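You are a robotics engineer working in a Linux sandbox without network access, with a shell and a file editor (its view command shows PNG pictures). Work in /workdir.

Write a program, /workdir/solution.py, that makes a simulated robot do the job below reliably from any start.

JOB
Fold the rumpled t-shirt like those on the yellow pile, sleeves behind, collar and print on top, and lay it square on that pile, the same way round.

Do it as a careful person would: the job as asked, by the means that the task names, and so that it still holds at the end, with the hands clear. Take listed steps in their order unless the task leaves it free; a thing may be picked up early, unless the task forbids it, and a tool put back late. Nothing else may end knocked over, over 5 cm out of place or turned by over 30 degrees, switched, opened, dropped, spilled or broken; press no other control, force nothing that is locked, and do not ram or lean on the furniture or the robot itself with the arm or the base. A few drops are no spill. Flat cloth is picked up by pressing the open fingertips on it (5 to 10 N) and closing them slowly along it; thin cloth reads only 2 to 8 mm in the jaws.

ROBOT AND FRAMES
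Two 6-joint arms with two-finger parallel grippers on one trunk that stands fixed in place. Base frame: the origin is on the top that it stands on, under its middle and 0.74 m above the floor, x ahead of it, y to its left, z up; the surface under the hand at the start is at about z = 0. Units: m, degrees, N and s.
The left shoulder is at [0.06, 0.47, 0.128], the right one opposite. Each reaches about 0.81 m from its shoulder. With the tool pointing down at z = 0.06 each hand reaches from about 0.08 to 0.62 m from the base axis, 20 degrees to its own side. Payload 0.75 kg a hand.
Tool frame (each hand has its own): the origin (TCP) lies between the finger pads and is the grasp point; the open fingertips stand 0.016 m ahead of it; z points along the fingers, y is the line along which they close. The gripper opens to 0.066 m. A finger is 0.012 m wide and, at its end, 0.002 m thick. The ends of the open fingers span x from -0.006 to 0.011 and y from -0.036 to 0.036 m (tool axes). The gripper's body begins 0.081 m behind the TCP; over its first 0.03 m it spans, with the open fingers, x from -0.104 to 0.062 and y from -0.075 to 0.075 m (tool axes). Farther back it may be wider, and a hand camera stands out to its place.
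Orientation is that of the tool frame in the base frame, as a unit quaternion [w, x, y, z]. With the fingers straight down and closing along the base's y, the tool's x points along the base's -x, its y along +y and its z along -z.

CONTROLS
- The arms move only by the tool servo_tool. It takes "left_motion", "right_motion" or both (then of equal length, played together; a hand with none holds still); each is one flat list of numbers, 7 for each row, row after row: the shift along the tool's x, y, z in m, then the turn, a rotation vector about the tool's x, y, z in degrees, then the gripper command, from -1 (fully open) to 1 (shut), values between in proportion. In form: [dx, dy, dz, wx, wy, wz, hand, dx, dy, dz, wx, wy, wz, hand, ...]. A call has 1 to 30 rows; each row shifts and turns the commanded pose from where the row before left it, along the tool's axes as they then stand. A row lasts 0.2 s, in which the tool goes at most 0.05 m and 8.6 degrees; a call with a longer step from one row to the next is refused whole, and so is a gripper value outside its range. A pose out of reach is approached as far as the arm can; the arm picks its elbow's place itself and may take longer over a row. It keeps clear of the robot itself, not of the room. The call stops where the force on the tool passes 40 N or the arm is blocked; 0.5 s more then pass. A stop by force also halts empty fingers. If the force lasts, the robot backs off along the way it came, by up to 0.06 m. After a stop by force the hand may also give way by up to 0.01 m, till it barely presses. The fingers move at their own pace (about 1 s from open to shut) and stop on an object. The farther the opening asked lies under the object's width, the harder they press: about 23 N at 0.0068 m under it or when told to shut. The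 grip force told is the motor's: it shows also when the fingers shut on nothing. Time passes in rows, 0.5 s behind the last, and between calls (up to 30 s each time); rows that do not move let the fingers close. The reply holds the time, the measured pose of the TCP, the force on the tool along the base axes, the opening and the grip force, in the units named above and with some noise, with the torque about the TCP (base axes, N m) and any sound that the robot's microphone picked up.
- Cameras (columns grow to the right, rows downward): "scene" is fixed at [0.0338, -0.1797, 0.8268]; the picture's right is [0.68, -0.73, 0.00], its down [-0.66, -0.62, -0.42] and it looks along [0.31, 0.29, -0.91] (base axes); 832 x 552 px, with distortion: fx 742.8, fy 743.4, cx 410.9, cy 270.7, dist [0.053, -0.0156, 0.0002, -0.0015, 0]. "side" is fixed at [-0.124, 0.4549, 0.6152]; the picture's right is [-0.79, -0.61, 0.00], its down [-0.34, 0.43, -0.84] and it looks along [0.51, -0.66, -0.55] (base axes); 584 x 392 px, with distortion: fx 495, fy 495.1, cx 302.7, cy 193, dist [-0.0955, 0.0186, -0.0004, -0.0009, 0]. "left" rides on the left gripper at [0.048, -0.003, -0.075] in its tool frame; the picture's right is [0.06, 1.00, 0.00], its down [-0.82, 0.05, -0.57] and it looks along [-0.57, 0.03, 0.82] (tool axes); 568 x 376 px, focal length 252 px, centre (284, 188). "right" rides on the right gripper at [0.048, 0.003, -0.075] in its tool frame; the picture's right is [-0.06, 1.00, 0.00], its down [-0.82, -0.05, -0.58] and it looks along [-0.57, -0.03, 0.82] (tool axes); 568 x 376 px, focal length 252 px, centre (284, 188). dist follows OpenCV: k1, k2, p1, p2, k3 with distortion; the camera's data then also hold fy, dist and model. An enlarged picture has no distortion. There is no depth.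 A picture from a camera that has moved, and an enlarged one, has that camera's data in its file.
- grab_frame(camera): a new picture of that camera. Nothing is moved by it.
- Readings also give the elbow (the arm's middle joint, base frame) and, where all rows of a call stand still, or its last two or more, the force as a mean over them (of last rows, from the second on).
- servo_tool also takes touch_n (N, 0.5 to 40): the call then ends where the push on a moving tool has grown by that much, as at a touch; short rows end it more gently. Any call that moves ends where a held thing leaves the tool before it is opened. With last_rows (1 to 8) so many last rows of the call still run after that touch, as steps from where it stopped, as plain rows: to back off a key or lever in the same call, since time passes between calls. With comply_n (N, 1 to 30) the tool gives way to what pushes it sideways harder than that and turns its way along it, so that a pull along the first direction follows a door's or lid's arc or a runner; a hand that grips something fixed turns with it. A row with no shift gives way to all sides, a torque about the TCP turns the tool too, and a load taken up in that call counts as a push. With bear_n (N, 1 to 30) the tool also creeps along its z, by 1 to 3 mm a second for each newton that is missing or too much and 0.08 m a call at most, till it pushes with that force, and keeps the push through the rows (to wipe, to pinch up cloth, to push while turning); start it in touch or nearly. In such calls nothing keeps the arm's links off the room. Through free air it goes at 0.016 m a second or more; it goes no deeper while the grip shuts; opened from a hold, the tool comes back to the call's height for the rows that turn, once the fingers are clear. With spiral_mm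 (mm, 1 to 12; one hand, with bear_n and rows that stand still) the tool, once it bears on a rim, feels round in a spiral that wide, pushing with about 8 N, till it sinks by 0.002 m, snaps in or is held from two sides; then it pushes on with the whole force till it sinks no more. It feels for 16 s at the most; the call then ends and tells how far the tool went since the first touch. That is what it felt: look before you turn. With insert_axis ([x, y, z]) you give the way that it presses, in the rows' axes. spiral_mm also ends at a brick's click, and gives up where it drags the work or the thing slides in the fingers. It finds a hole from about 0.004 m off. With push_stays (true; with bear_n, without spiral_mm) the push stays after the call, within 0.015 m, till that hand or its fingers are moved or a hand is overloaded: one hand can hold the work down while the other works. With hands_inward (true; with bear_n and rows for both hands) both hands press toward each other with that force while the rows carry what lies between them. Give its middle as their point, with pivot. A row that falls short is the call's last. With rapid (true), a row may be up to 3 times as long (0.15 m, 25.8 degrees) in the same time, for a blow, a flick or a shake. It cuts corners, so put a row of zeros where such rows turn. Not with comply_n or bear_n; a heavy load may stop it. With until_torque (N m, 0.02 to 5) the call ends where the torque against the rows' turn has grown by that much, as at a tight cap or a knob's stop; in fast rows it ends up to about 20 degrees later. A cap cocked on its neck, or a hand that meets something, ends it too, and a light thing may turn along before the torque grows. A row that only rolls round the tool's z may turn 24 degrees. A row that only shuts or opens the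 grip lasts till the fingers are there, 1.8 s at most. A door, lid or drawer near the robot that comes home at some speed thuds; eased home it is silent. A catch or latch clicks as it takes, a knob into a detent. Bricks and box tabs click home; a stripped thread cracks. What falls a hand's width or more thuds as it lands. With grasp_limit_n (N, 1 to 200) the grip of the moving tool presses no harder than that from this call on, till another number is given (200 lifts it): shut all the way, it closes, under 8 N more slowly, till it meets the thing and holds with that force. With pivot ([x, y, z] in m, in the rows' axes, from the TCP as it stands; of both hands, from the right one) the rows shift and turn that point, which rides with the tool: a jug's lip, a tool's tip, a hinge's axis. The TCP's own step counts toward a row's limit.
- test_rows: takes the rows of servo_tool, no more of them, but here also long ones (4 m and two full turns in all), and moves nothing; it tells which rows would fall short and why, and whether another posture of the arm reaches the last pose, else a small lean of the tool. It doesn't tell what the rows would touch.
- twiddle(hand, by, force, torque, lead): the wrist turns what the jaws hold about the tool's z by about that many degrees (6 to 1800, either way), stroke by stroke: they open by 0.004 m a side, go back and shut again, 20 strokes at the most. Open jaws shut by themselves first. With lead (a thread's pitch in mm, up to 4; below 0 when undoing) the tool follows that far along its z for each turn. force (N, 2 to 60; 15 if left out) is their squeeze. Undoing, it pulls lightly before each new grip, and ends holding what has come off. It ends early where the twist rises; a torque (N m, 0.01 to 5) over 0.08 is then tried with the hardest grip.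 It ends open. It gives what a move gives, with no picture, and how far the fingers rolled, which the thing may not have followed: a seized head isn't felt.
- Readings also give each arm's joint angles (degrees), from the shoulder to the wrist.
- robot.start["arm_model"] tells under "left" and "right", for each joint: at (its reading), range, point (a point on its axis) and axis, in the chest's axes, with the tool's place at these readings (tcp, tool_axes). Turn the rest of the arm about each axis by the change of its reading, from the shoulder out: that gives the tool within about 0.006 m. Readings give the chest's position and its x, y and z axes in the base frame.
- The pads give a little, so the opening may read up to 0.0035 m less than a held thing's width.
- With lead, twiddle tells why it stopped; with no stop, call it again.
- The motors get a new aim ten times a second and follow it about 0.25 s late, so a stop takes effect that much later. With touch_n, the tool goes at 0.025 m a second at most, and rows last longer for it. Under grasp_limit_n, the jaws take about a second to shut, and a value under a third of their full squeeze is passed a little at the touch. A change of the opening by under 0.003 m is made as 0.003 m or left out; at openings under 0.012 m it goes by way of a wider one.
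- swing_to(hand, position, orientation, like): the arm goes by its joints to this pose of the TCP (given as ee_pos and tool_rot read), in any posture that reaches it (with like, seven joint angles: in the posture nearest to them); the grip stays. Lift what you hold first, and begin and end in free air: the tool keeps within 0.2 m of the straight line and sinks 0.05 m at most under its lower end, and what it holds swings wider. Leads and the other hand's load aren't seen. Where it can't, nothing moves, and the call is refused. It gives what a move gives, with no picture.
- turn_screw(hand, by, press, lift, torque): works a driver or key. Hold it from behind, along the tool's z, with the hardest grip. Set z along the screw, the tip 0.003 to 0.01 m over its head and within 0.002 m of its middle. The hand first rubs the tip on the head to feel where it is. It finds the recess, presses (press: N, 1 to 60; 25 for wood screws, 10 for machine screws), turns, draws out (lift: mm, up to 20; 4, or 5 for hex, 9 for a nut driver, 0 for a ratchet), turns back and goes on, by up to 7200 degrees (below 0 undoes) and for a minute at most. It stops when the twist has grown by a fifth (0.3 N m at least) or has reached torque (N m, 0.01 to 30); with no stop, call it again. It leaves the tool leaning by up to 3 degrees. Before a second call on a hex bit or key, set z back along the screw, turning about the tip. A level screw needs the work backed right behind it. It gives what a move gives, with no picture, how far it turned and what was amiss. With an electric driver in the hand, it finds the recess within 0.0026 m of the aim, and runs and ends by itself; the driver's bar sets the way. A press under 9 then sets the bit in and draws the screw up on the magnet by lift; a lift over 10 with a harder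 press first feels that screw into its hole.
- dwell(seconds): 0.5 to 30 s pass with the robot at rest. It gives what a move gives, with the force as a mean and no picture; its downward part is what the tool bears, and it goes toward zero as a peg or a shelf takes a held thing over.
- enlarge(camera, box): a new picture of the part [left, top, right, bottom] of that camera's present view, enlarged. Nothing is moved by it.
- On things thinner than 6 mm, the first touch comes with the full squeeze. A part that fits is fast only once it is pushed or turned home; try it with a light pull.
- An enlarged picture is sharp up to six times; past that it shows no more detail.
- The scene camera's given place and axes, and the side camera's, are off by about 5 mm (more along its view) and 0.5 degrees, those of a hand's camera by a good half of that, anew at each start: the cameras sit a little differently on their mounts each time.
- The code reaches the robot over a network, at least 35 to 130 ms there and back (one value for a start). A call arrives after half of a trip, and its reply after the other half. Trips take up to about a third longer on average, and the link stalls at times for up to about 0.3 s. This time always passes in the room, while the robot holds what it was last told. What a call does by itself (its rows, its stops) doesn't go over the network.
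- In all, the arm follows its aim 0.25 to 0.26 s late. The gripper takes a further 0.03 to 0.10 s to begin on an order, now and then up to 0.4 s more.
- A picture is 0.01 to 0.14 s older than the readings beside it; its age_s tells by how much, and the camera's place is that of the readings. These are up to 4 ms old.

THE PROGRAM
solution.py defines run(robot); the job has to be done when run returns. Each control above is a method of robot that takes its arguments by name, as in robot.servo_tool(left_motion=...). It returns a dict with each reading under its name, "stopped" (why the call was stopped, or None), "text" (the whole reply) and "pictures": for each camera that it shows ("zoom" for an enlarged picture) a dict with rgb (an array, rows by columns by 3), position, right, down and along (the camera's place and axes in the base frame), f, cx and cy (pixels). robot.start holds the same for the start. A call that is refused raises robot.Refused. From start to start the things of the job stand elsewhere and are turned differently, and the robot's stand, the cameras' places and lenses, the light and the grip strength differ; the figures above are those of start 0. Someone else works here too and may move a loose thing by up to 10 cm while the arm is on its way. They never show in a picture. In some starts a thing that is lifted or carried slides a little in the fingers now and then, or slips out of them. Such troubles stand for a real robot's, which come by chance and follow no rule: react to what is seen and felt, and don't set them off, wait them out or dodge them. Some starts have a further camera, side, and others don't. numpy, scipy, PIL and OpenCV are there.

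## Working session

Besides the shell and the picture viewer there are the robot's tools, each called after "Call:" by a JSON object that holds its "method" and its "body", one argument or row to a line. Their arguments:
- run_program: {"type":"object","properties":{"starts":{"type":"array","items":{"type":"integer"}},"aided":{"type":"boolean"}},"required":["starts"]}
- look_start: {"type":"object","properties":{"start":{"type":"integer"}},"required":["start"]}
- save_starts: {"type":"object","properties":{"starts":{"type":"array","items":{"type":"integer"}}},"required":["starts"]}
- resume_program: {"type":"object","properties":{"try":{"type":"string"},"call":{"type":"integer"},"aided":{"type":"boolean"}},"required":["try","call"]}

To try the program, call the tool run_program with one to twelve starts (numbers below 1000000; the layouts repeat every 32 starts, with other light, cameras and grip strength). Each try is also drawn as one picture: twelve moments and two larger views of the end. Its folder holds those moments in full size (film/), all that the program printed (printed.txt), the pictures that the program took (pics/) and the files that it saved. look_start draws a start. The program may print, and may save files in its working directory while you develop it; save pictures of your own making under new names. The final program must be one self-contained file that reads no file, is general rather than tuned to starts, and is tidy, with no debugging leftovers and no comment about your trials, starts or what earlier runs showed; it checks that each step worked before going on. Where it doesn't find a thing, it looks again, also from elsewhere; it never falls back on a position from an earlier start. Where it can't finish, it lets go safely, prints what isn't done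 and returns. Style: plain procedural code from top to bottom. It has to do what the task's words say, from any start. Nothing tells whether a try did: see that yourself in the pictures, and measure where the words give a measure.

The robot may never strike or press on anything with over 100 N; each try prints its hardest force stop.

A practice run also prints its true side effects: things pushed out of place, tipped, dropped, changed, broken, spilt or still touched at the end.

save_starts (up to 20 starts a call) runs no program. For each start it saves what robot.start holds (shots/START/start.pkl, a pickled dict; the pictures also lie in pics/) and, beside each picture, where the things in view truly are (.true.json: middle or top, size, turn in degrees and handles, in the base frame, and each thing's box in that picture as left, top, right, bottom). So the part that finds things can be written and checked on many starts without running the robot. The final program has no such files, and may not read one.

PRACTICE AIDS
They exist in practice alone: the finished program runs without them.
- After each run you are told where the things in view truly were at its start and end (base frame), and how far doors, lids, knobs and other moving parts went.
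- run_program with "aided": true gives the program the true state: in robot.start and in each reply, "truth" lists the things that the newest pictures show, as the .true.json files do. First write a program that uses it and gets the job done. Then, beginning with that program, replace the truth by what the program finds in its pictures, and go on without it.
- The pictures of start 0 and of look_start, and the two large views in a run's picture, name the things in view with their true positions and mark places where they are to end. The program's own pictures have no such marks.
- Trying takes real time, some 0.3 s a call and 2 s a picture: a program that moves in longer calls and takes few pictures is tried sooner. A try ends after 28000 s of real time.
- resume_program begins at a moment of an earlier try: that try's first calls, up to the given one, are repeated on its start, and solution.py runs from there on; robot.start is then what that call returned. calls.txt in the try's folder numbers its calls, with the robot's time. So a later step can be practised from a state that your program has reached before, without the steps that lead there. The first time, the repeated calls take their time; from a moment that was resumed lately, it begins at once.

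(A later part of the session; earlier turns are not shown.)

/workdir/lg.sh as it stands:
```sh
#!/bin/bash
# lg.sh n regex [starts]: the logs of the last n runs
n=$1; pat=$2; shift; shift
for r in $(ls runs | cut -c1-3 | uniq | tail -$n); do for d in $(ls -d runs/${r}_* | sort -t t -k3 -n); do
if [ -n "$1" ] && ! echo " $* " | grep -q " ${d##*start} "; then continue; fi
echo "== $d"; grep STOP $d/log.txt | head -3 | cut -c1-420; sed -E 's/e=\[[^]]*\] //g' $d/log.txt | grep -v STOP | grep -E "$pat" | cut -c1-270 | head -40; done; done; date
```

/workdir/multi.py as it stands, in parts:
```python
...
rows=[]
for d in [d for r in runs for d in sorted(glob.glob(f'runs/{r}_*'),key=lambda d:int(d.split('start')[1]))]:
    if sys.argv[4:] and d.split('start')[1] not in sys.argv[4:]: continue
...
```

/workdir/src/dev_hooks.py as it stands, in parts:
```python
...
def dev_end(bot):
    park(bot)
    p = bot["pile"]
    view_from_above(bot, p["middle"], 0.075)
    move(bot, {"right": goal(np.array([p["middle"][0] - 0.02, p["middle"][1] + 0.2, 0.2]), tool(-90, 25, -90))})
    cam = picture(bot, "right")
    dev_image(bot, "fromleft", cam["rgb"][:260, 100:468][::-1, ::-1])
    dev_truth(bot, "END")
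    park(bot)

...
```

```bash
cd /workdir && ./lg.sh 1 'flat|packet|END|Setback:' | cut -c1-260; cat > fin.py <<'E'
#!/usr/bin/env python3
# fin.py run height [starts]: per try the looks from the flat shirt on, and the end pictures
import sys,glob,re,cv2,numpy as np
run=sys.argv[1]; H=int(sys.argv[2])
if run=='last': run=sorted(glob.glob('runs/*'))[-1].split('/')[1][:3]
ds=sorted([d for r in run.split(',') for d in glob.glob(f'runs/{r}_*')],key=lambda d:int(d.split('start')[1]))
if sys.argv[3:]: ds=[d for d in ds if d.split('start')[1] in sys.argv[3:]]
rows=[]
for d in ds:
    fs=sorted(glob.glob(d+'/d*.png'),key=lambda f:int(f.split('/')[-1][1:].split('_')[0])); looks=[f for f in fs if 'look' in f]
    ends=[f for f in fs if 'fromleft' in f]
    if ends: ends=[f for f in fs if 'above' in f][-1:]+ends
    ims=[]
    for f in (looks[3:] or looks)[-9:]+ends:
        im=cv2.imread(f)
        if 'look' in f: im=im[25:275,95:265] if ims else im[25:275,55:305]
        if 'above' in f: im=im[30:190,30:190]
        if 'fromleft' in f: im=im[50:250,50:320]
        im=cv2.resize(im,(int(im.shape[1]*H/im.shape[0]),H),interpolation=cv2.INTER_AREA if H<im.shape[0] else cv2.INTER_CUBIC)
        cv2.putText(im,d.split('start')[1]+':'+f.split('_')[-2],(2,12),0,.45,(255,255,255),1);ims.append(im)
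    if not ims: continue
    r=np.hstack(ims)
    if rows and rows[-1].shape[1]+r.shape[1]<1900: rows[-1]=np.hstack([rows[-1],r])
    else: rows.append(r)
w=max(r.shape[1] for r in rows)
cv2.imwrite('v/a.png',np.vstack([np.pad(r,((0,2),(0,w-r.shape[1]),(0,0))) for r in rows]))
E
chmod +x fin.py; ./fin.py last 190
```

```text
== runs/065_start1
#120 STOP stopped in row 11 (right hand): the held thing left the tool; the commanded pose is now the measured one [right hand): the held thing left the tool; the commanded pose is now the measured one] l: p=[0.3996, 0.1096, 0.1762] aim=[0.2038, 0.1226, 0.035]
#48 flat {hem=[0.5341, 0.0356, 0.0] heading=-5.1426 width=0.2830 length=0.3734} -0.2295 0.2240
<run_path>.Setback: a move ended early (stopped in row 11 (right hand): the held thing left the tool; the commanded pose is now the measured one)
== runs/065_start2
#48 flat {hem=[0.5402, 0.0568, 0.0] heading=-11.8611 width=0.2879 length=0.3663} -0.2264 0.2141
#137 packet {middlheading=-17.7158 length=0.1944 width=0.2188} -20.1125
#164 END hem [[0.353, -0.174, 0.062], [0.345, -0.328, 0.065]] cuffs [[0.312, -0.242, 0.068], [0.302, -0.28, 0.08]] neck [0.384, -0.275, 0.063] top 0.1050 corners [[0.209, -0.356], [0.384, -0.333], [0.378, -0.194], [0.219, -0.176]]
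== runs/065_start4
#49 flat {hem=[0.5377, 0.0382, 0.0] heading=-1.7502 width=0.2862 length=0.3643} -0.2286 0.2212
#122 packet {middlheading=0.0000 length=0.1860 width=0.2100} -2.2906
#149 END hem [[0.354, -0.249, 0.066], [0.367, -0.375, 0.068]] cuffs [[0.306, -0.301, 0.072], [0.335, -0.315, 0.089]] neck [0.406, -0.315, 0.044] top 0.1090 corners [[0.228, -0.237], [0.22, -0.406], [0.401, -0.393], [0.417, -0.268]]
== runs/065_start6
#109 STOP stopped in row 2 (right hand): the held thing left the tool; the commanded pose is now the measured one [right hand): the held thing left the tool; the commanded pose is now the measured one] l: p=[0.567, 0.1227, 0.0365] aim=[0.5682, 0.1254, 0.035] F
#50 flat {hem=[0.5483, 0.0323, 0.0] heading=-2.3719 width=0.2843 length=0.3867} -0.2266 0.2281
<run_path>.Setback: a move ended early (stopped in row 2 (right hand): the held thing left the tool; the commanded pose is now the measured one)
== runs/065_start7
#46 flat {hem=[0.538, 0.0502, 0.0] heading=-11.3099 width=0.2859 length=0.3801} -0.2297 0.2140
#110 packet {middlheading=-8.1301 length=0.1872 width=0.2164} -7.5899
#137 END hem [[0.3, -0.268, 0.075], [0.305, -0.347, 0.072]] cuffs [[0.232, -0.317, 0.089], [0.246, -0.309, 0.094]] neck [0.338, -0.315, 0.065] top 0.0990 corners [[0.153, -0.216], [0.156, -0.399], [0.329, -0.39], [0.339, -0.248]]
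== runs/065_start13
#51 flat {hem=[0.546, 0.032, 0.0] heading=0.0000 width=0.2920 length=0.3840} -0.2240 0.2180
#126 packet {middlheading=-1.6847 length=0.1910 width=0.2083} -0.9982
#155 END hem [[0.399, -0.262, 0.065], [0.36, -0.393, 0.063]] cuffs [[0.309, -0.321, 0.066], [0.279, -0.351, 0.076]] neck [0.409, -0.343, 0.054] top 0.0950 corners [[0.216, -0.423], [0.388, -0.414], [0.389, -0.243], [0.246, -0.23]]
== runs/065_start22
#47 flat {hem=[0.5403, 0.057, 0.0] heading=-8.1696 width=0.2914 length=0.3904} -0.2290 0.2256
#115 packet {middlheading=-8.8068 length=0.2024 width=0.2106} -6.5485
#142 END hem [[0.322, -0.223, 0.08], [0.267, -0.349, 0.068]] cuffs [[0.228, -0.264, 0.081], [0.249, -0.288, 0.079]] neck [0.35, -0.281, 0.062] top 0.1000 corners [[0.146, -0.354], [0.33, -0.352], [0.361, -0.231], [0.17, -0.176]]
== runs/065_start30
#46 flat {hem=[0.536, 0.0305, 0.0] heading=-4.1075 width=0.2879 length=0.3836} -0.2300 0.2237
#126 packet {middlheading=-12.0948 length=0.1910 width=0.2137} -11.2945
#153 END hem [[0.326, -0.286, 0.067], [0.318, -0.385, 0.066]] cuffs [[0.26, -0.287, 0.08], [0.275, -0.33, 0.078]] neck [0.356, -0.309, 0.063] top 0.0970 corners [[0.181, -0.227], [0.171, -0.4], [0.349, -0.382], [0.346, -0.225]]
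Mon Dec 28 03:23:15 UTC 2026
```

View /workdir/v/a.png

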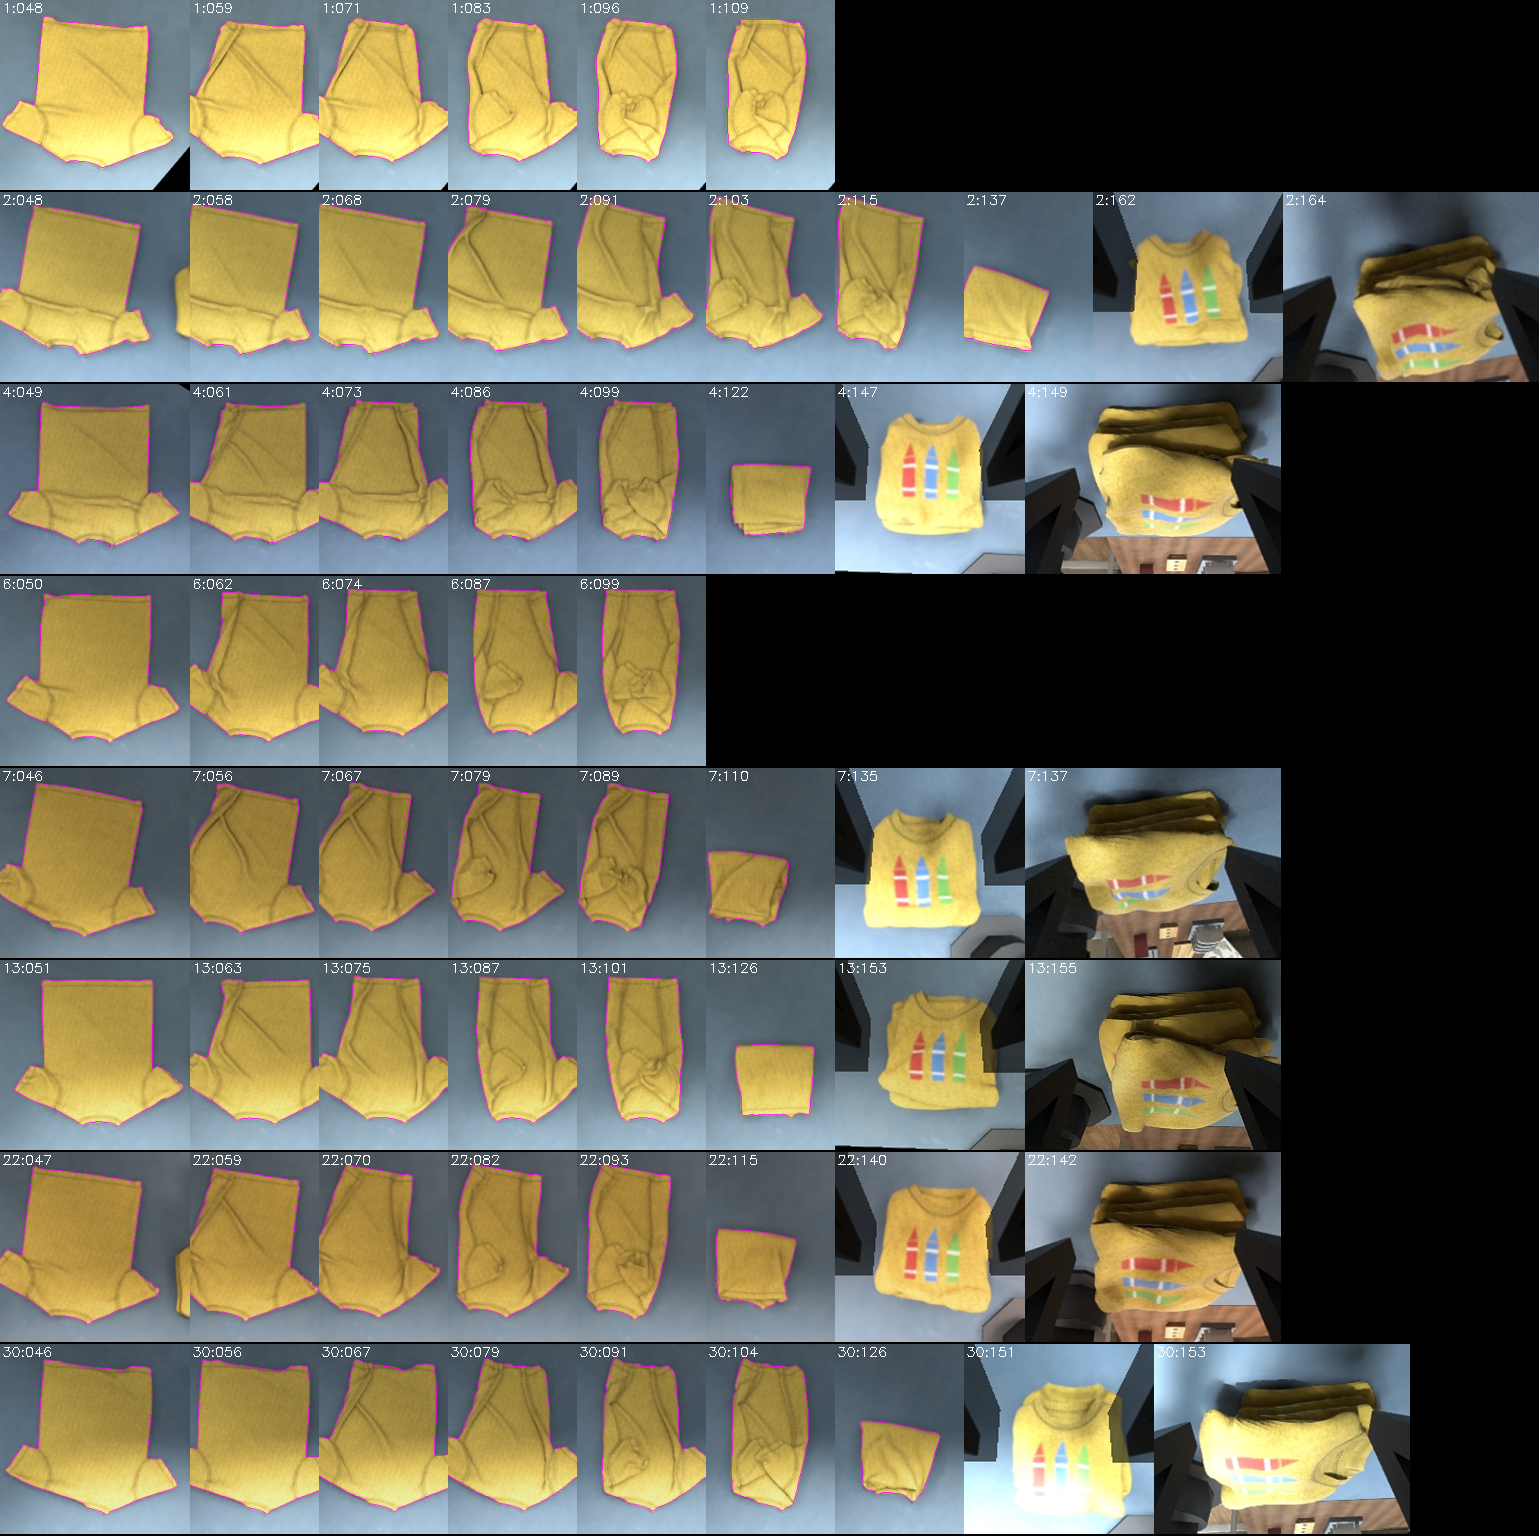

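```bash
cd /workdir && for s in 1 6; do grep -E "pinch" runs/065_start$s/log.txt | tail -2 | cut -c1-220; done; echo; for s in 2 4 7 13 22 30; do grep -E "pile fine" runs/065_start$s/log.txt | cut -c1-150;  grep -E "pinch" runs/065_start$s/log.txt | tail -2 | grep -oE "gap=[0-9.]*" | tr '\n' ' '; grep -E "hung hem" runs/065_start$s/log.txt | grep -oE "neck[^]]*]"; grep -E "hung t|laid t" runs/065_start$s/log.txt | grep -oE " p=[^]]*]" | tr '\n' ' '; echo; done; grep -h span runs/065*/log.txt | cut -c1-16 | tr '\n' ' '
```

```text
#105 pinch t=156.2 l: p=[0.5605, 0.0939, 0.0189] miss=[-0.0009, -0.0031] Fz=7.2 gap=0.0; r: p=[0.5391, -0.0296, 0.0186] miss=[-0.0017, 0.0054] Fz=9.0 gap=0.0019;
#118 pinch t=171.8 l: p=[0.5552, 0.0949, 0.019] miss=[-0.0003, -0.0022] Fz=8.8 gap=0.0022; r: p=[0.5436, -0.0419, 0.0167] miss=[-0.0006, 0.0053] Fz=10.5 gap=0.0019;
#94 pinch t=132.6 r: p=[0.3082, -0.1519, 0.0184] miss=[0.0011, 0.0016] Fz=9.5 gap=0.0023;
#108 pinch t=156.0 l: p=[0.561, 0.1206, 0.0159] miss=[0.0008, -0.0033] Fz=11.1 gap=0.0023; r: p=[0.5637, -0.0134, 0.0249] miss=[-0.0005, 0.0055] Fz=8.8 gap=0.0012;

#135 pile fine {middle=[0.3012, -0.2679, 0.0] heading=1.7608 length=0.1970 width=0.1723 top=0.0600} top est 0.0535
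gap=0.0019 gap=0.0024 gap=0.0083 gap=0.0072 neck [0.282, 0.113, 0.121]
 p=[0.3152, 0.176, 0.2883]  p=[0.2568, 0.0248, 0.2741]  p=[0.2614, -0.1846, 0.0956]  p=[0.2553, -0.3519, 0.0993] 
#120 pile fine {middle=[0.3081, -0.3227, 0.0] heading=0.6511 length=0.1970 width=0.1760 top=0.0600} top est 0.0404
gap=0.0021 gap=0.0018 gap=0.0078 gap=0.0073 neck [0.275, 0.033, 0.114]
 p=[0.295, 0.1203, 0.2845]  p=[0.2828, -0.0374, 0.2885]  p=[0.2801, -0.2471, 0.0858]  p=[0.2681, -0.3989, 0.0964] 
#108 pile fine {middle=[0.2434, -0.2966, 0.0] heading=1.9979 length=0.1970 width=0.1721 top=0.0600} top est 0.0480
gap=0.0025 gap=0.0025 gap=0.0084 gap=0.007 neck [0.28, 0.13, 0.114]
 p=[0.3005, 0.2012, 0.2889]  p=[0.286, 0.0452, 0.2844]  p=[0.1963, -0.2233, 0.0969]  p=[0.2055, -0.3767, 0.1019] 
#124 pile fine {middle=[0.3127, -0.3419, 0.0] heading=-3.1798 length=0.1970 width=0.1803 top=0.0600} top est 0.0320
gap=0.0022 gap=0.0022 gap=0.0095 gap=0.0093 neck [0.271, 0.021, 0.128]
 p=[0.2813, 0.1049, 0.2864]  p=[0.2761, -0.0599, 0.2863]  p=[0.2852, -0.2533, 0.0952]  p=[0.2628, -0.4136, 0.0974] 
#113 pile fine {middle=[0.2564, -0.2714, 0.0] heading=0.0127 length=0.1970 width=0.1803 top=0.0600} top est 0.0410
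gap=0.0019 gap=0.0018 gap=0.0074 gap=0.0074 neck [0.279, 0.087, 0.107]
 p=[0.297, 0.1514, 0.2877]  p=[0.2762, -0.0063, 0.2823]  p=[0.2071, -0.1986, 0.0992]  p=[0.1983, -0.3501, 0.1027] 
#124 pile fine {middle=[0.2796, -0.3037, 0.0] heading=11.3099 length=0.1970 width=0.1734 top=0.0600} top est 0.0536
gap=0.0024 gap=0.0018 gap=0.0074 gap=0.0068 neck [0.237, 0.05, 0.128]
 p=[0.2894, 0.1284, 0.287]  p=[0.263, -0.0292, 0.2843]  p=[0.2263, -0.2351, 0.0998]  p=[0.2492, -0.3901, 0.0981] 
#28 span 0.425 t #30 span 0.411 t #29 span 0.414 t #28 span 0.418 t #27 span 0.427 t #29 span 0.427 t #30 span 0.418 t #27 span 0.420 t 
```

```bash
cd /workdir && wc -l src/*.py && cat src/a_base.py
```

```text
  493 src/a_base.py
   39 src/b_pile.py
  177 src/c_spread.py
  103 src/d_fold.py
  118 src/dev_hooks.py
  114 src/e_lay.py
   35 src/z_run.py
 1079 total
"""Fold the rumpled t-shirt and lay it on the yellow pile.

The shirt is stretched by its cuffs and laid face down with the collar toward the robot.
Its sides are folded in and its hem is folded up to the collar. Both hands then lift it by
the corners of that fold and draw it onto the pile, which turns the print to the top.
"""
import re

import cv2
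import numpy as np
from scipy import ndimage, stats
from scipy.spatial.transform import Rotation

HANDS = ("left", "right")
SIDE = {"left": 1, "right": -1}
SHOULDER = {"left": np.array([0.06, 0.47, 0.128]), "right": np.array([0.06, -0.47, 0.128])}
UP = np.array([0.0, 0.0, 1.0])
ARM_LINK = 0.307
WRIST_TO_TCP = 0.2
WRIST_BEND = 118
WRIST_REACH = (0.575, 0.6)  # from the shoulder: at ease, at a stretch
WRIST_NEAREST = 0.17
ELBOW_LOWEST = 0.072  # above the shoulder
FULL_OPENING = 0.066
TOUCH_Z = 0.02  # height of the TCP when the fingertips stand on flat cloth
CELL = 0.002  # cell size of the maps of the table
TABLE = (0.04, 0.65, -0.52, 0.40)  # x and y limits of those maps

# Measures of the shirt, flat.
CUFF_SPAN = 0.43  # between the grips when it is stretched by its cuffs
BODY_WIDTH = 0.29
LENGTH = 0.378  # from the hem to the tips of the collar
SHOULDER_POINT = (0.35, 0.085)  # on the shoulder seam: from the hem, from the middle line


class Setback(Exception):
    """A step did not work."""


# ---------------------------------------------------------------- geometry

def unit(degrees):
    return np.array([np.cos(np.radians(degrees)), np.sin(np.radians(degrees)), 0.0])


def bearing(vector):
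    return np.degrees(np.arctan2(vector[1], vector[0]))


def wrap(degrees):
    return (degrees + 180) % 360 - 180


def at_height(point, z):
    return np.array([point[0], point[1], z])


def tilt(rotation, lean, toward):
    """The orientation with its fingertips swung by lean degrees toward a bearing."""
    return Rotation.from_rotvec(np.radians(lean) * unit(toward - 90)) * rotation


def tool(yaw=0.0, lean=0.0, toward=0.0):
    """Fingers down, closing across the bearing yaw, then leaned."""
    down = Rotation.from_matrix(np.diag([-1.0, 1.0, -1.0]))
    return tilt(Rotation.from_euler("z", yaw, degrees=True) * down, lean, toward)


def arm(hand, point, rotation):
    """From the shoulder to the elbow and to the wrist, for a pose of the tool."""
    wrist = point - WRIST_TO_TCP * rotation.apply(UP) - SHOULDER[hand]
    distance = np.linalg.norm(wrist)
    slope = np.arcsin(wrist[2] / distance) + np.arccos(min(distance / (2 * ARM_LINK), 1))
    return ARM_LINK * (np.cos(slope) * unit(bearing(wrist)) + np.sin(slope) * UP), wrist


def in_reach(hand, point, rotation):
    """The arm is stretched to its last centimetres only once leaning the tool gains little more."""
    axis = rotation.apply(UP)
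    stretch = np.interp(np.degrees(np.arccos(np.clip(-axis[2], -1, 1))), (48, 62), WRIST_REACH)
    elbow, wrist = arm(hand, point, rotation)
    return (np.linalg.norm(wrist) <= stretch and elbow[2] > ELBOW_LOWEST
            and (wrist - elbow) @ axis > ARM_LINK * np.cos(np.radians(WRIST_BEND)))


def cramped(hand, point, rotation):
    """The wrist would come too near the shoulder, or the left elbow swing out toward the wall."""
    elbow, wrist = arm(hand, point, rotation)
    return np.hypot(*wrist[:2]) < WRIST_NEAREST or (hand == "left" and elbow[1] > 0.035)


def straight_wrist(hand, point, rotation):
    """The tool would lie in line with the forearm or above it, where the wrist cannot follow."""
    elbow, wrist = arm(hand, point, rotation)
    aside = unit(bearing(wrist) + 90)
    down, out = rotation.apply(UP) @ np.array([np.cross(aside, wrist - elbow) / ARM_LINK, aside]).T
    return down < 0.15 - 2 * max(abs(out) - 0.2, 0)


def lean_to_reach(hand, point, rotation):
    """The orientation leaned away from the shoulder, or toward it, as far as the arm needs."""
    outward = bearing(point - SHOULDER[hand])
    way = -1 if cramped(hand, point, rotation) or straight_wrist(hand, point, rotation) else 1
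    for lean in (*np.arange(0, 110, 0.5), *np.arange(0, -60, -0.5)):
        leaned = tilt(rotation, way * lean, outward)
        if in_reach(hand, point, leaned) and not (cramped(hand, point, leaned) or straight_wrist(hand, point, leaned)):
            return leaned
    raise Setback(f"a place is out of the {hand} hand's reach")


def level_tool(hand, point, yaw, least_lean=0):
    """An orientation that reaches a point of the table with both fingertips level."""
    point = at_height(point, 0.05)
    outward = bearing(point - SHOULDER[hand])
    yaw = outward + np.clip(wrap(yaw - outward), -168, 168)
    toward = yaw if abs(wrap(outward - yaw)) < 90 else yaw + 180
    for swing in range(0, 90, 5):
        turn = np.clip(wrap(outward - toward), -swing, swing)
        for lean in range(least_lean, 41 if toward != yaw else 51):
            rotation = tool(yaw + turn, lean, toward + turn)
            if in_reach(hand, point, rotation):
                return rotation
    raise Setback(f"the cloth lies out of the {hand} hand's reach")


# ---------------------------------------------------------------- moving the arms

def position(bot, hand):
    return np.array(bot["reading"][hand + "_ee_pos"])


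def orientation(bot, hand):
    w, x, y, z = bot["reading"][hand + "_tool_rot"]
    return Rotation.from_quat([x, y, z, w])


def holds(bot, hand, thickness=0.0002):
    return bot["reading"][hand + "_finger_gap"] > thickness


def goal(point=None, rotation=None, opening=None):
    """An aim for one hand; what is left out stays as it is. An opening of 0 shuts it."""
    return point, rotation, opening


def send(bot, rows):
    """Sends up to 30 rows, each a dict of aims by hand."""
    motions = {hand + "_motion": [] for hand in rows[0]}
    for row in rows:
        for hand, (point, rotation, opening) in row.items():
            old_point, old_rotation, _ = bot["aim"][hand]
            motions[hand + "_motion"] += [*old_rotation.inv().apply(point - old_point).tolist(),
                                          *(old_rotation.inv() * rotation).as_rotvec(degrees=True).tolist(),
                                          1 - 2 * opening / FULL_OPENING]
        bot["aim"].update(row)
    bot["reading"] = bot["robot"].servo_tool(**motions)
    dev_call(bot, bot["reading"])  #D
    return bot["reading"]


def play(bot, rows):
    """Plays the rows; goes on past one that an arm misses only narrowly."""
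    while rows:
        reply = send(bot, rows[:30])
        missed = re.findall(r"(left|right) hand out of reach.*?row (\d+)", reply["text"])
        done = min([int(number) for _, number in missed] + [30, len(rows)])
        row, rows = rows[done - 1], rows[done:]
        bot["aim"].update(row)
        astray = any(np.linalg.norm(position(bot, hand) - row[hand][0]) > 0.045 for hand, _ in missed)
        if reply["stopped"] or astray or missed:  #D
            dev_stop(bot, reply, row)  #D
        for hand in row if reply["stopped"] or astray else dict(missed):
            bot["aim"][hand] = (position(bot, hand), orientation(bot, hand), row[hand][2])
        if reply["stopped"] or astray:
            raise Setback(f"a move ended early ({reply['stopped'] or 'out of reach'})")
        if missed and rows:
            rows = divide(bot["aim"], rows[0], 0.049) + rows[1:]


def between(start, end, share):
    turn = (start[1].inv() * end[1]).as_rotvec()
    return start[0] + share * (end[0] - start[0]), start[1] * Rotation.from_rotvec(share * turn), end[2]


def divide(starts, ends, stride):
    """Equal steps, the same number for each hand, that keep to a row's limits."""
    count = 1
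    for hand, end in ends.items():
        turn = np.degrees((starts[hand][1].inv() * end[1]).magnitude())
        way = np.linalg.norm(end[0] - starts[hand][0])
        count = max(count, int(np.ceil(max(way / stride, turn / 8.4) - 1e-6)))
    return [{hand: between(starts[hand], end, step / count) for hand, end in ends.items()}
            for step in range(1, count + 1)]


def move(bot, *stations, stride=0.04):
    """Goes through the stations, each a dict of goals by hand, by stride metres a row."""
    hands = [hand for hand in HANDS if any(hand in station for station in stations)]
    asked = {hand: bot["aim"][hand] for hand in hands}
    reached = dict(asked)
    rows = []
    for station in stations:
        ends = {hand: tuple(old if new is None else new for old, new in zip(asked[hand], station.get(hand, goal())))
                for hand in hands}
        for step in divide(asked, ends, stride):
            step = {hand: (point, lean_to_reach(hand, point, rotation), opening)
                    for hand, (point, rotation, opening) in step.items()}
            rows += divide(reached, step, 0.049)
            dev_elbow(step)  #D
            reached = step
        asked = ends
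    play(bot, rows)


def park(bot):
    """Takes both hands up and aside, out of the scene camera's view of the shirt."""
    move(bot, {hand: goal(np.array([0.33, 0.42 * SIDE[hand], 0.26]), tool(), FULL_OPENING) for hand in HANDS},
         stride=0.048)


def release(bot, hands, opening=0.03):
    """Opens the fingers a little and draws them out of the cloth."""
    back = {hand: bot["aim"][hand][0] - 0.03 * bot["aim"][hand][1].apply(UP) for hand in hands}
    move(bot, {hand: goal(opening=opening) for hand in hands}, {hand: goal(back[hand]) for hand in hands},
         stride=0.015)
    move(bot, {hand: goal(back[hand] + 0.05 * UP) for hand in hands})


def carry(bot, *stations, stride=0.04):
    """Moves with cloth in the fingers and checks that it is still there."""
    move(bot, *stations, stride=stride)
    for hand in stations[-1]:
        if not holds(bot, hand):
            raise Setback(f"the cloth slipped out of the {hand} hand")


def arch(bot, ends, end_z):
    """Folds the cloth over to each hand's end, a point of the map and an orientation.

    On the way down the hands sink as much as they advance, which leaves no slack and drags nothing.
    """
    stations = []
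    for share in (0.02, 0.08, 0.18, 0.3, 0.42, 0.55, 0.7, 0.85, 1.0):
        station = {}
        for hand, (point, rotation) in ends.items():
            start, end = bot["aim"][hand], (point + bot["offset"][hand], rotation, 0)
            place, turned = between(start, end, share)[0], between(start, end, min(2 * share, 1))[1]
            way = np.linalg.norm((end[0] - start[0])[:2])
            rise = 0.47 * way * np.sqrt(1 - (1 - min(2 * share, 1)) ** 2)
            station[hand] = goal(at_height(place, min(TOUCH_Z + rise, end_z + (1 - share) * way)), turned)
        stations.append(station)
    carry(bot, *stations, stride=0.03)
    dev_rep(bot, "folded")  #D


def fold_over(bot, ends, end_z=0.028):
    arch(bot, ends, end_z)
    release(bot, ends, 0.022)


# ---------------------------------------------------------------- seeing

def picture(bot, camera):
    reply = bot["robot"].grab_frame(camera=camera)
    dev_call(bot, reply)  #D
    return reply["pictures"][camera]


def project(camera, points):
    """Pixels of points of the base frame; points behind the camera land outside the picture."""
    rays = points - np.array(camera["position"])
    depth = np.maximum(rays @ np.array(camera["along"]), 1e-4)
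    x, y = rays @ np.array(camera["right"]) / depth, rays @ np.array(camera["down"]) / depth
    if camera.get("dist") is not None:
        k1, k2, p1, p2, k3 = camera["dist"]
        r2 = np.minimum(x * x + y * y, 1.0)
        radial = 1 + k1 * r2 + k2 * r2 ** 2 + k3 * r2 ** 3
        x, y = (x * radial + 2 * p1 * x * y + p2 * (r2 + 2 * x * x),
                y * radial + p1 * (r2 + 2 * y * y) + 2 * p2 * x * y)
    pixels = np.stack([camera["cx"] + camera["f"] * x, camera["cy"] + camera.get("fy", camera["f"]) * y], -1)
    return np.clip(pixels, -1e4, 1e4).astype(np.float32)


def grid(x0, x1, y0, y1, z):
    """The points of a level map, rows along x and columns along y."""
    x, y = np.meshgrid(np.arange(x0, x1, CELL), np.arange(y0, y1, CELL), indexing="ij")
    return np.stack([x, y, np.full_like(x, z)], -1)


def top_view(camera, points):
    """The picture's colours at the points of a map, and which of them are in view."""
    pixels = project(camera, points)
    height, width = camera["rgb"].shape[:2]
    inside = (pixels >= 1).all(-1) & (pixels[..., 0] < width - 2) & (pixels[..., 1] < height - 2)
    smooth = cv2.GaussianBlur(np.ascontiguousarray(camera["rgb"]), (0, 0), 0.8)
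    return cv2.remap(smooth, pixels[..., 0], pixels[..., 1], cv2.INTER_LINEAR).astype(float), inside


def hand_view(bot, hand, points):
    """A top view by a hand's camera; what lies behind the fingers counts as out of view."""
    camera = picture(bot, hand)
    colours, inside = top_view(camera, points)
    to_tool = orientation(bot, hand).inv()
    eye = to_tool.apply(np.array(camera["position"]) - position(bot, hand))
    rays = to_tool.apply((points - np.array(camera["position"])).reshape(-1, 3)).reshape(points.shape)
    to_tips = (0.016 - eye[2]) / np.maximum(rays[..., 2], 1e-4)
    past_fingers = np.minimum(to_tips, (eye[0] + 0.012) / np.maximum(-rays[..., 0], 1e-4))
    before = eye[0] + to_tips * rays[..., 0] > 0.016
    through = np.abs(eye[1] + past_fingers * rays[..., 1]) < bot["reading"][hand + "_finger_gap"] / 2 - 0.005
    return colours, inside & (before | through)


def is_yellow(colours):
    red, green, blue = np.moveaxis(colours, -1, 0)
    least = np.interp(green, (235, 252), (0.25, 0.1))  # overexposed yellow turns pale
    return (green - blue > least * green) & (red > 0.92 * green) & (green > 0.68 * red) & (green > 25)


def is_print(colours):
    """The red and the green of the print; its blue is too like the table."""
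    red, green, blue = np.moveaxis(colours, -1, 0)
    return ((red > 1.55 * green) & (red > 70)) | ((green > 1.1 * red) & (green > 1.2 * blue) & (green > 50))


def disc(radius):
    size = 2 * int(round(radius / CELL)) + 1
    return cv2.getStructuringElement(cv2.MORPH_ELLIPSE, (size, size))


def cloth_in(colours):
    """Yellow cloth with its print."""
    yellow = cv2.morphologyEx(is_yellow(colours).astype(np.uint8), cv2.MORPH_OPEN, disc(CELL))
    ink = is_print(colours) & (cv2.dilate(yellow, disc(0.012)) > 0)
    cloth = yellow | ink.astype(np.uint8)
    near_ink = cv2.dilate(ink.astype(np.uint8), disc(0.035))
    bridged = cv2.morphologyEx(cloth, cv2.MORPH_CLOSE, disc(0.016)) & near_ink
    return ndimage.binary_fill_holes(cloth | bridged)


def patches(mask):
    """The connected parts of a mask, the largest first."""
    labels, count = ndimage.label(mask)
    sizes = np.bincount(labels.ravel())[1:]
    return [labels == index + 1 for index in np.argsort(-sizes)[:count] if sizes[index] * CELL ** 2 > 0.004]


def look(bot, level=0.005):
    """Parks the hands and maps the shirt with the scene camera."""
    park(bot)
    points = grid(*TABLE, level)
    for name in ("scene", "scene", "side"):
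        if name not in bot["cameras"]:
            continue
        camera = picture(bot, name)
        colours, inside = top_view(camera, points)
        found = patches(cloth_in(colours) & inside & ~behind_pile(bot["pile"], camera, points + bot["offset"]["right"]))
        if found:
            view = {"points": points, "colours": colours, "mask": found[0], "cloth": points[found[0]] * [1, 1, 0],
                    "camera": camera}
            dev_view(bot, view)  #D
            return view
    raise Setback("the shirt is not to be seen")


def behind_pile(pile, camera, points):
    """Which points of a map the pile covers or hides from a camera."""
    eye = np.array(camera["position"])
    hidden = np.zeros(points.shape[:2], bool)
    for z in np.linspace(0, pile["top"], 4):
        offsets = eye + (points - eye) * (eye[2] - z) / (eye[2] - points[..., 2:]) - pile["middle"]
        hidden |= ((np.abs(offsets @ unit(pile["heading"])) < pile["length"] / 2 + 0.025)
                   & (np.abs(offsets @ unit(pile["heading"] + 90)) < pile["width"] / 2 + 0.025))
    return hidden


def find_offset(bot, hand, view, point, expected, spread=0.04):
    """Where a hand's camera sees the cloth round a point of a map, as an offset from the map.

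    Returns None where the two do not agree near the expected offset.
    """
    half, search = int(2 * spread / CELL), int(0.036 / CELL)
    middle = np.round((point[:2] - view["points"][0, 0, :2]) / CELL).astype(int)
    corner = view["points"][0, 0] + CELL * np.append(middle - half, 0) + expected
    size = (2 * half + 0.5) * CELL
    points = grid(corner[0], corner[0] + size, corner[1], corner[1] + size, corner[2])
    colours, inside = hand_view(bot, hand, points)
    weights = inside * np.exp(-((points - point - expected)[..., :2] ** 2).sum(-1) / (2 * spread ** 2))
    seen = np.where(cloth_in(colours), weights, -weights) / max(weights.sum(), 1e-6)
    mapped = np.pad(view["mask"], 2 * (half + search))
    row, column = middle + half + search
    mapped = mapped[row:row + 2 * (half + search) + 1, column:column + 2 * (half + search) + 1]
    score = cv2.matchTemplate(np.where(mapped, 1, -1).astype(np.float32), seen.astype(np.float32), cv2.TM_CCORR)
    shifts = CELL * (search - np.moveaxis(np.indices(score.shape), 0, -1))
    best = np.unravel_index(np.argmax(score - 2.0 * np.linalg.norm(shifts, axis=-1)), score.shape)
    dev_match(bot, hand, colours, inside, mapped, best, score[best], shifts[best], point, expected)  #D
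    if score[best] < 0.7 or np.abs(shifts[best]).max() > 0.032:
        return None
    return expected + np.append(shifts[best], 0.0)


def outline_of(view):
    contours, _ = cv2.findContours(view["mask"].astype(np.uint8), cv2.RETR_EXTERNAL, cv2.CHAIN_APPROX_NONE)
    cells = max(contours, key=len)[:, 0]
    return view["points"][cells[:, 1], cells[:, 0]] * [1, 1, 0]


def tip(points, direction, depth=0.004):
    """The middle of the points that lie farthest toward a bearing."""
    along = points @ unit(direction)
    return points[along > along.max() - depth].mean(0)


# ---------------------------------------------------------------- pinching cloth

def hover(bot, view, grips, clearance=0.045, spread=0.04):
    """Brings the open hands over their grips, given as (point of the map, orientation), and looks again.

    Returns each hand's offset from the map there, or None if the cloth is no longer where the map has it.
    """
    above = {hand: at_height(point + bot["offset"][hand], TOUCH_Z) - clearance * rotation.apply(UP)
             for hand, (point, rotation) in grips.items()}
    move(bot, {hand: goal(above[hand] + 0.07 * UP, grips[hand][1], FULL_OPENING) for hand in grips},
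         {hand: goal(above[hand]) for hand in grips}, stride=0.048)
    offsets = {hand: find_offset(bot, hand, view, grips[hand][0], bot["offset"][hand], spread) for hand in grips}
    if any(offset is None for offset in offsets.values()):
        move(bot, {hand: goal(above[hand] + 0.07 * UP) for hand in grips})
        return None
    return offsets


def ease(bot, station, stride=0.04):
    """A move in touch with the table, where a stop by force only means that the hands are there."""
    try:
        move(bot, station, stride=stride)
        return True
    except Setback:
        if "force" not in (bot["reading"]["stopped"] or ""):
            raise
        return False


def descend(bot, points, z, opening):
    """Lowers the hands onto points, allowing for how far they trail their aims."""
    move(bot, {hand: goal(opening=opening) for hand in points})
    station = {}
    for hand, point in points.items():
        trailing = np.clip(position(bot, hand) - bot["aim"][hand][0], -0.01, 0.01)
        overshoot = 0.002 * unit(bearing(point - SHOULDER[hand]))
        across, along = bot["aim"][hand][1].as_matrix()[2, 1:]
        margin = 0.04 * (1 + along) + opening / 2 * abs(across)  # a leaned hand touches sooner
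        station[hand] = goal(at_height(point - 0.7 * trailing - overshoot, z + margin))
    ease(bot, station, 0.02)


def press(bot, hands, force=10.0):
    """Lowers the hands in small steps till the fingertips bear on the table; a bent arm is stiffer."""
    for _ in range(8):
        station = {}
        for hand in hands:
            missing = force - bot["reading"][hand + "_wrist_force"][2]
            softness = np.clip((np.linalg.norm(position(bot, hand) - SHOULDER[hand]) / 0.6) ** 2, 0.4, 1)
            if missing > 1.5 and position(bot, hand)[2] - bot["aim"][hand][0][2] < 0.022:
                station[hand] = goal(bot["aim"][hand][0] - softness * min(0.003 + missing / 1000, 0.01) * UP)
        if not station:
            return
        ease(bot, station)


def shut(bot, hands):
    """Shuts the fingers; if they bear too hard on the table as they close, eases the hands and goes on."""
    if not ease(bot, {hand: goal(opening=0.0) for hand in hands}):
        move(bot, {hand: goal(position(bot, hand) - 0.003 * UP) for hand in hands})
        move(bot, {hand: goal(opening=0.0) for hand in hands})


def pinch(bot, view, grips, opening, clearance=0.045):
    """Pinches the cloth at the grips and tells whether all hands have it; if not, they are free again."""
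    offsets = hover(bot, view, grips, clearance)
    if offsets is None:
        return False
    for hand, offset in offsets.items():
        bot["looks"][hand] += 1
        bot["offset"][hand] += (offset - bot["offset"][hand]) / min(bot["looks"][hand], 2)
    descend(bot, {hand: grips[hand][0] + offsets[hand] for hand in grips}, 0.017, opening)
    press(bot, grips)
    shut(bot, grips)
    dev_pinch(bot, {hand: grips[hand][0] + offsets[hand] for hand in grips})  #D
    if all(holds(bot, hand, 0.001) for hand in grips):
        return True
    release(bot, grips, opening)
    return False
```

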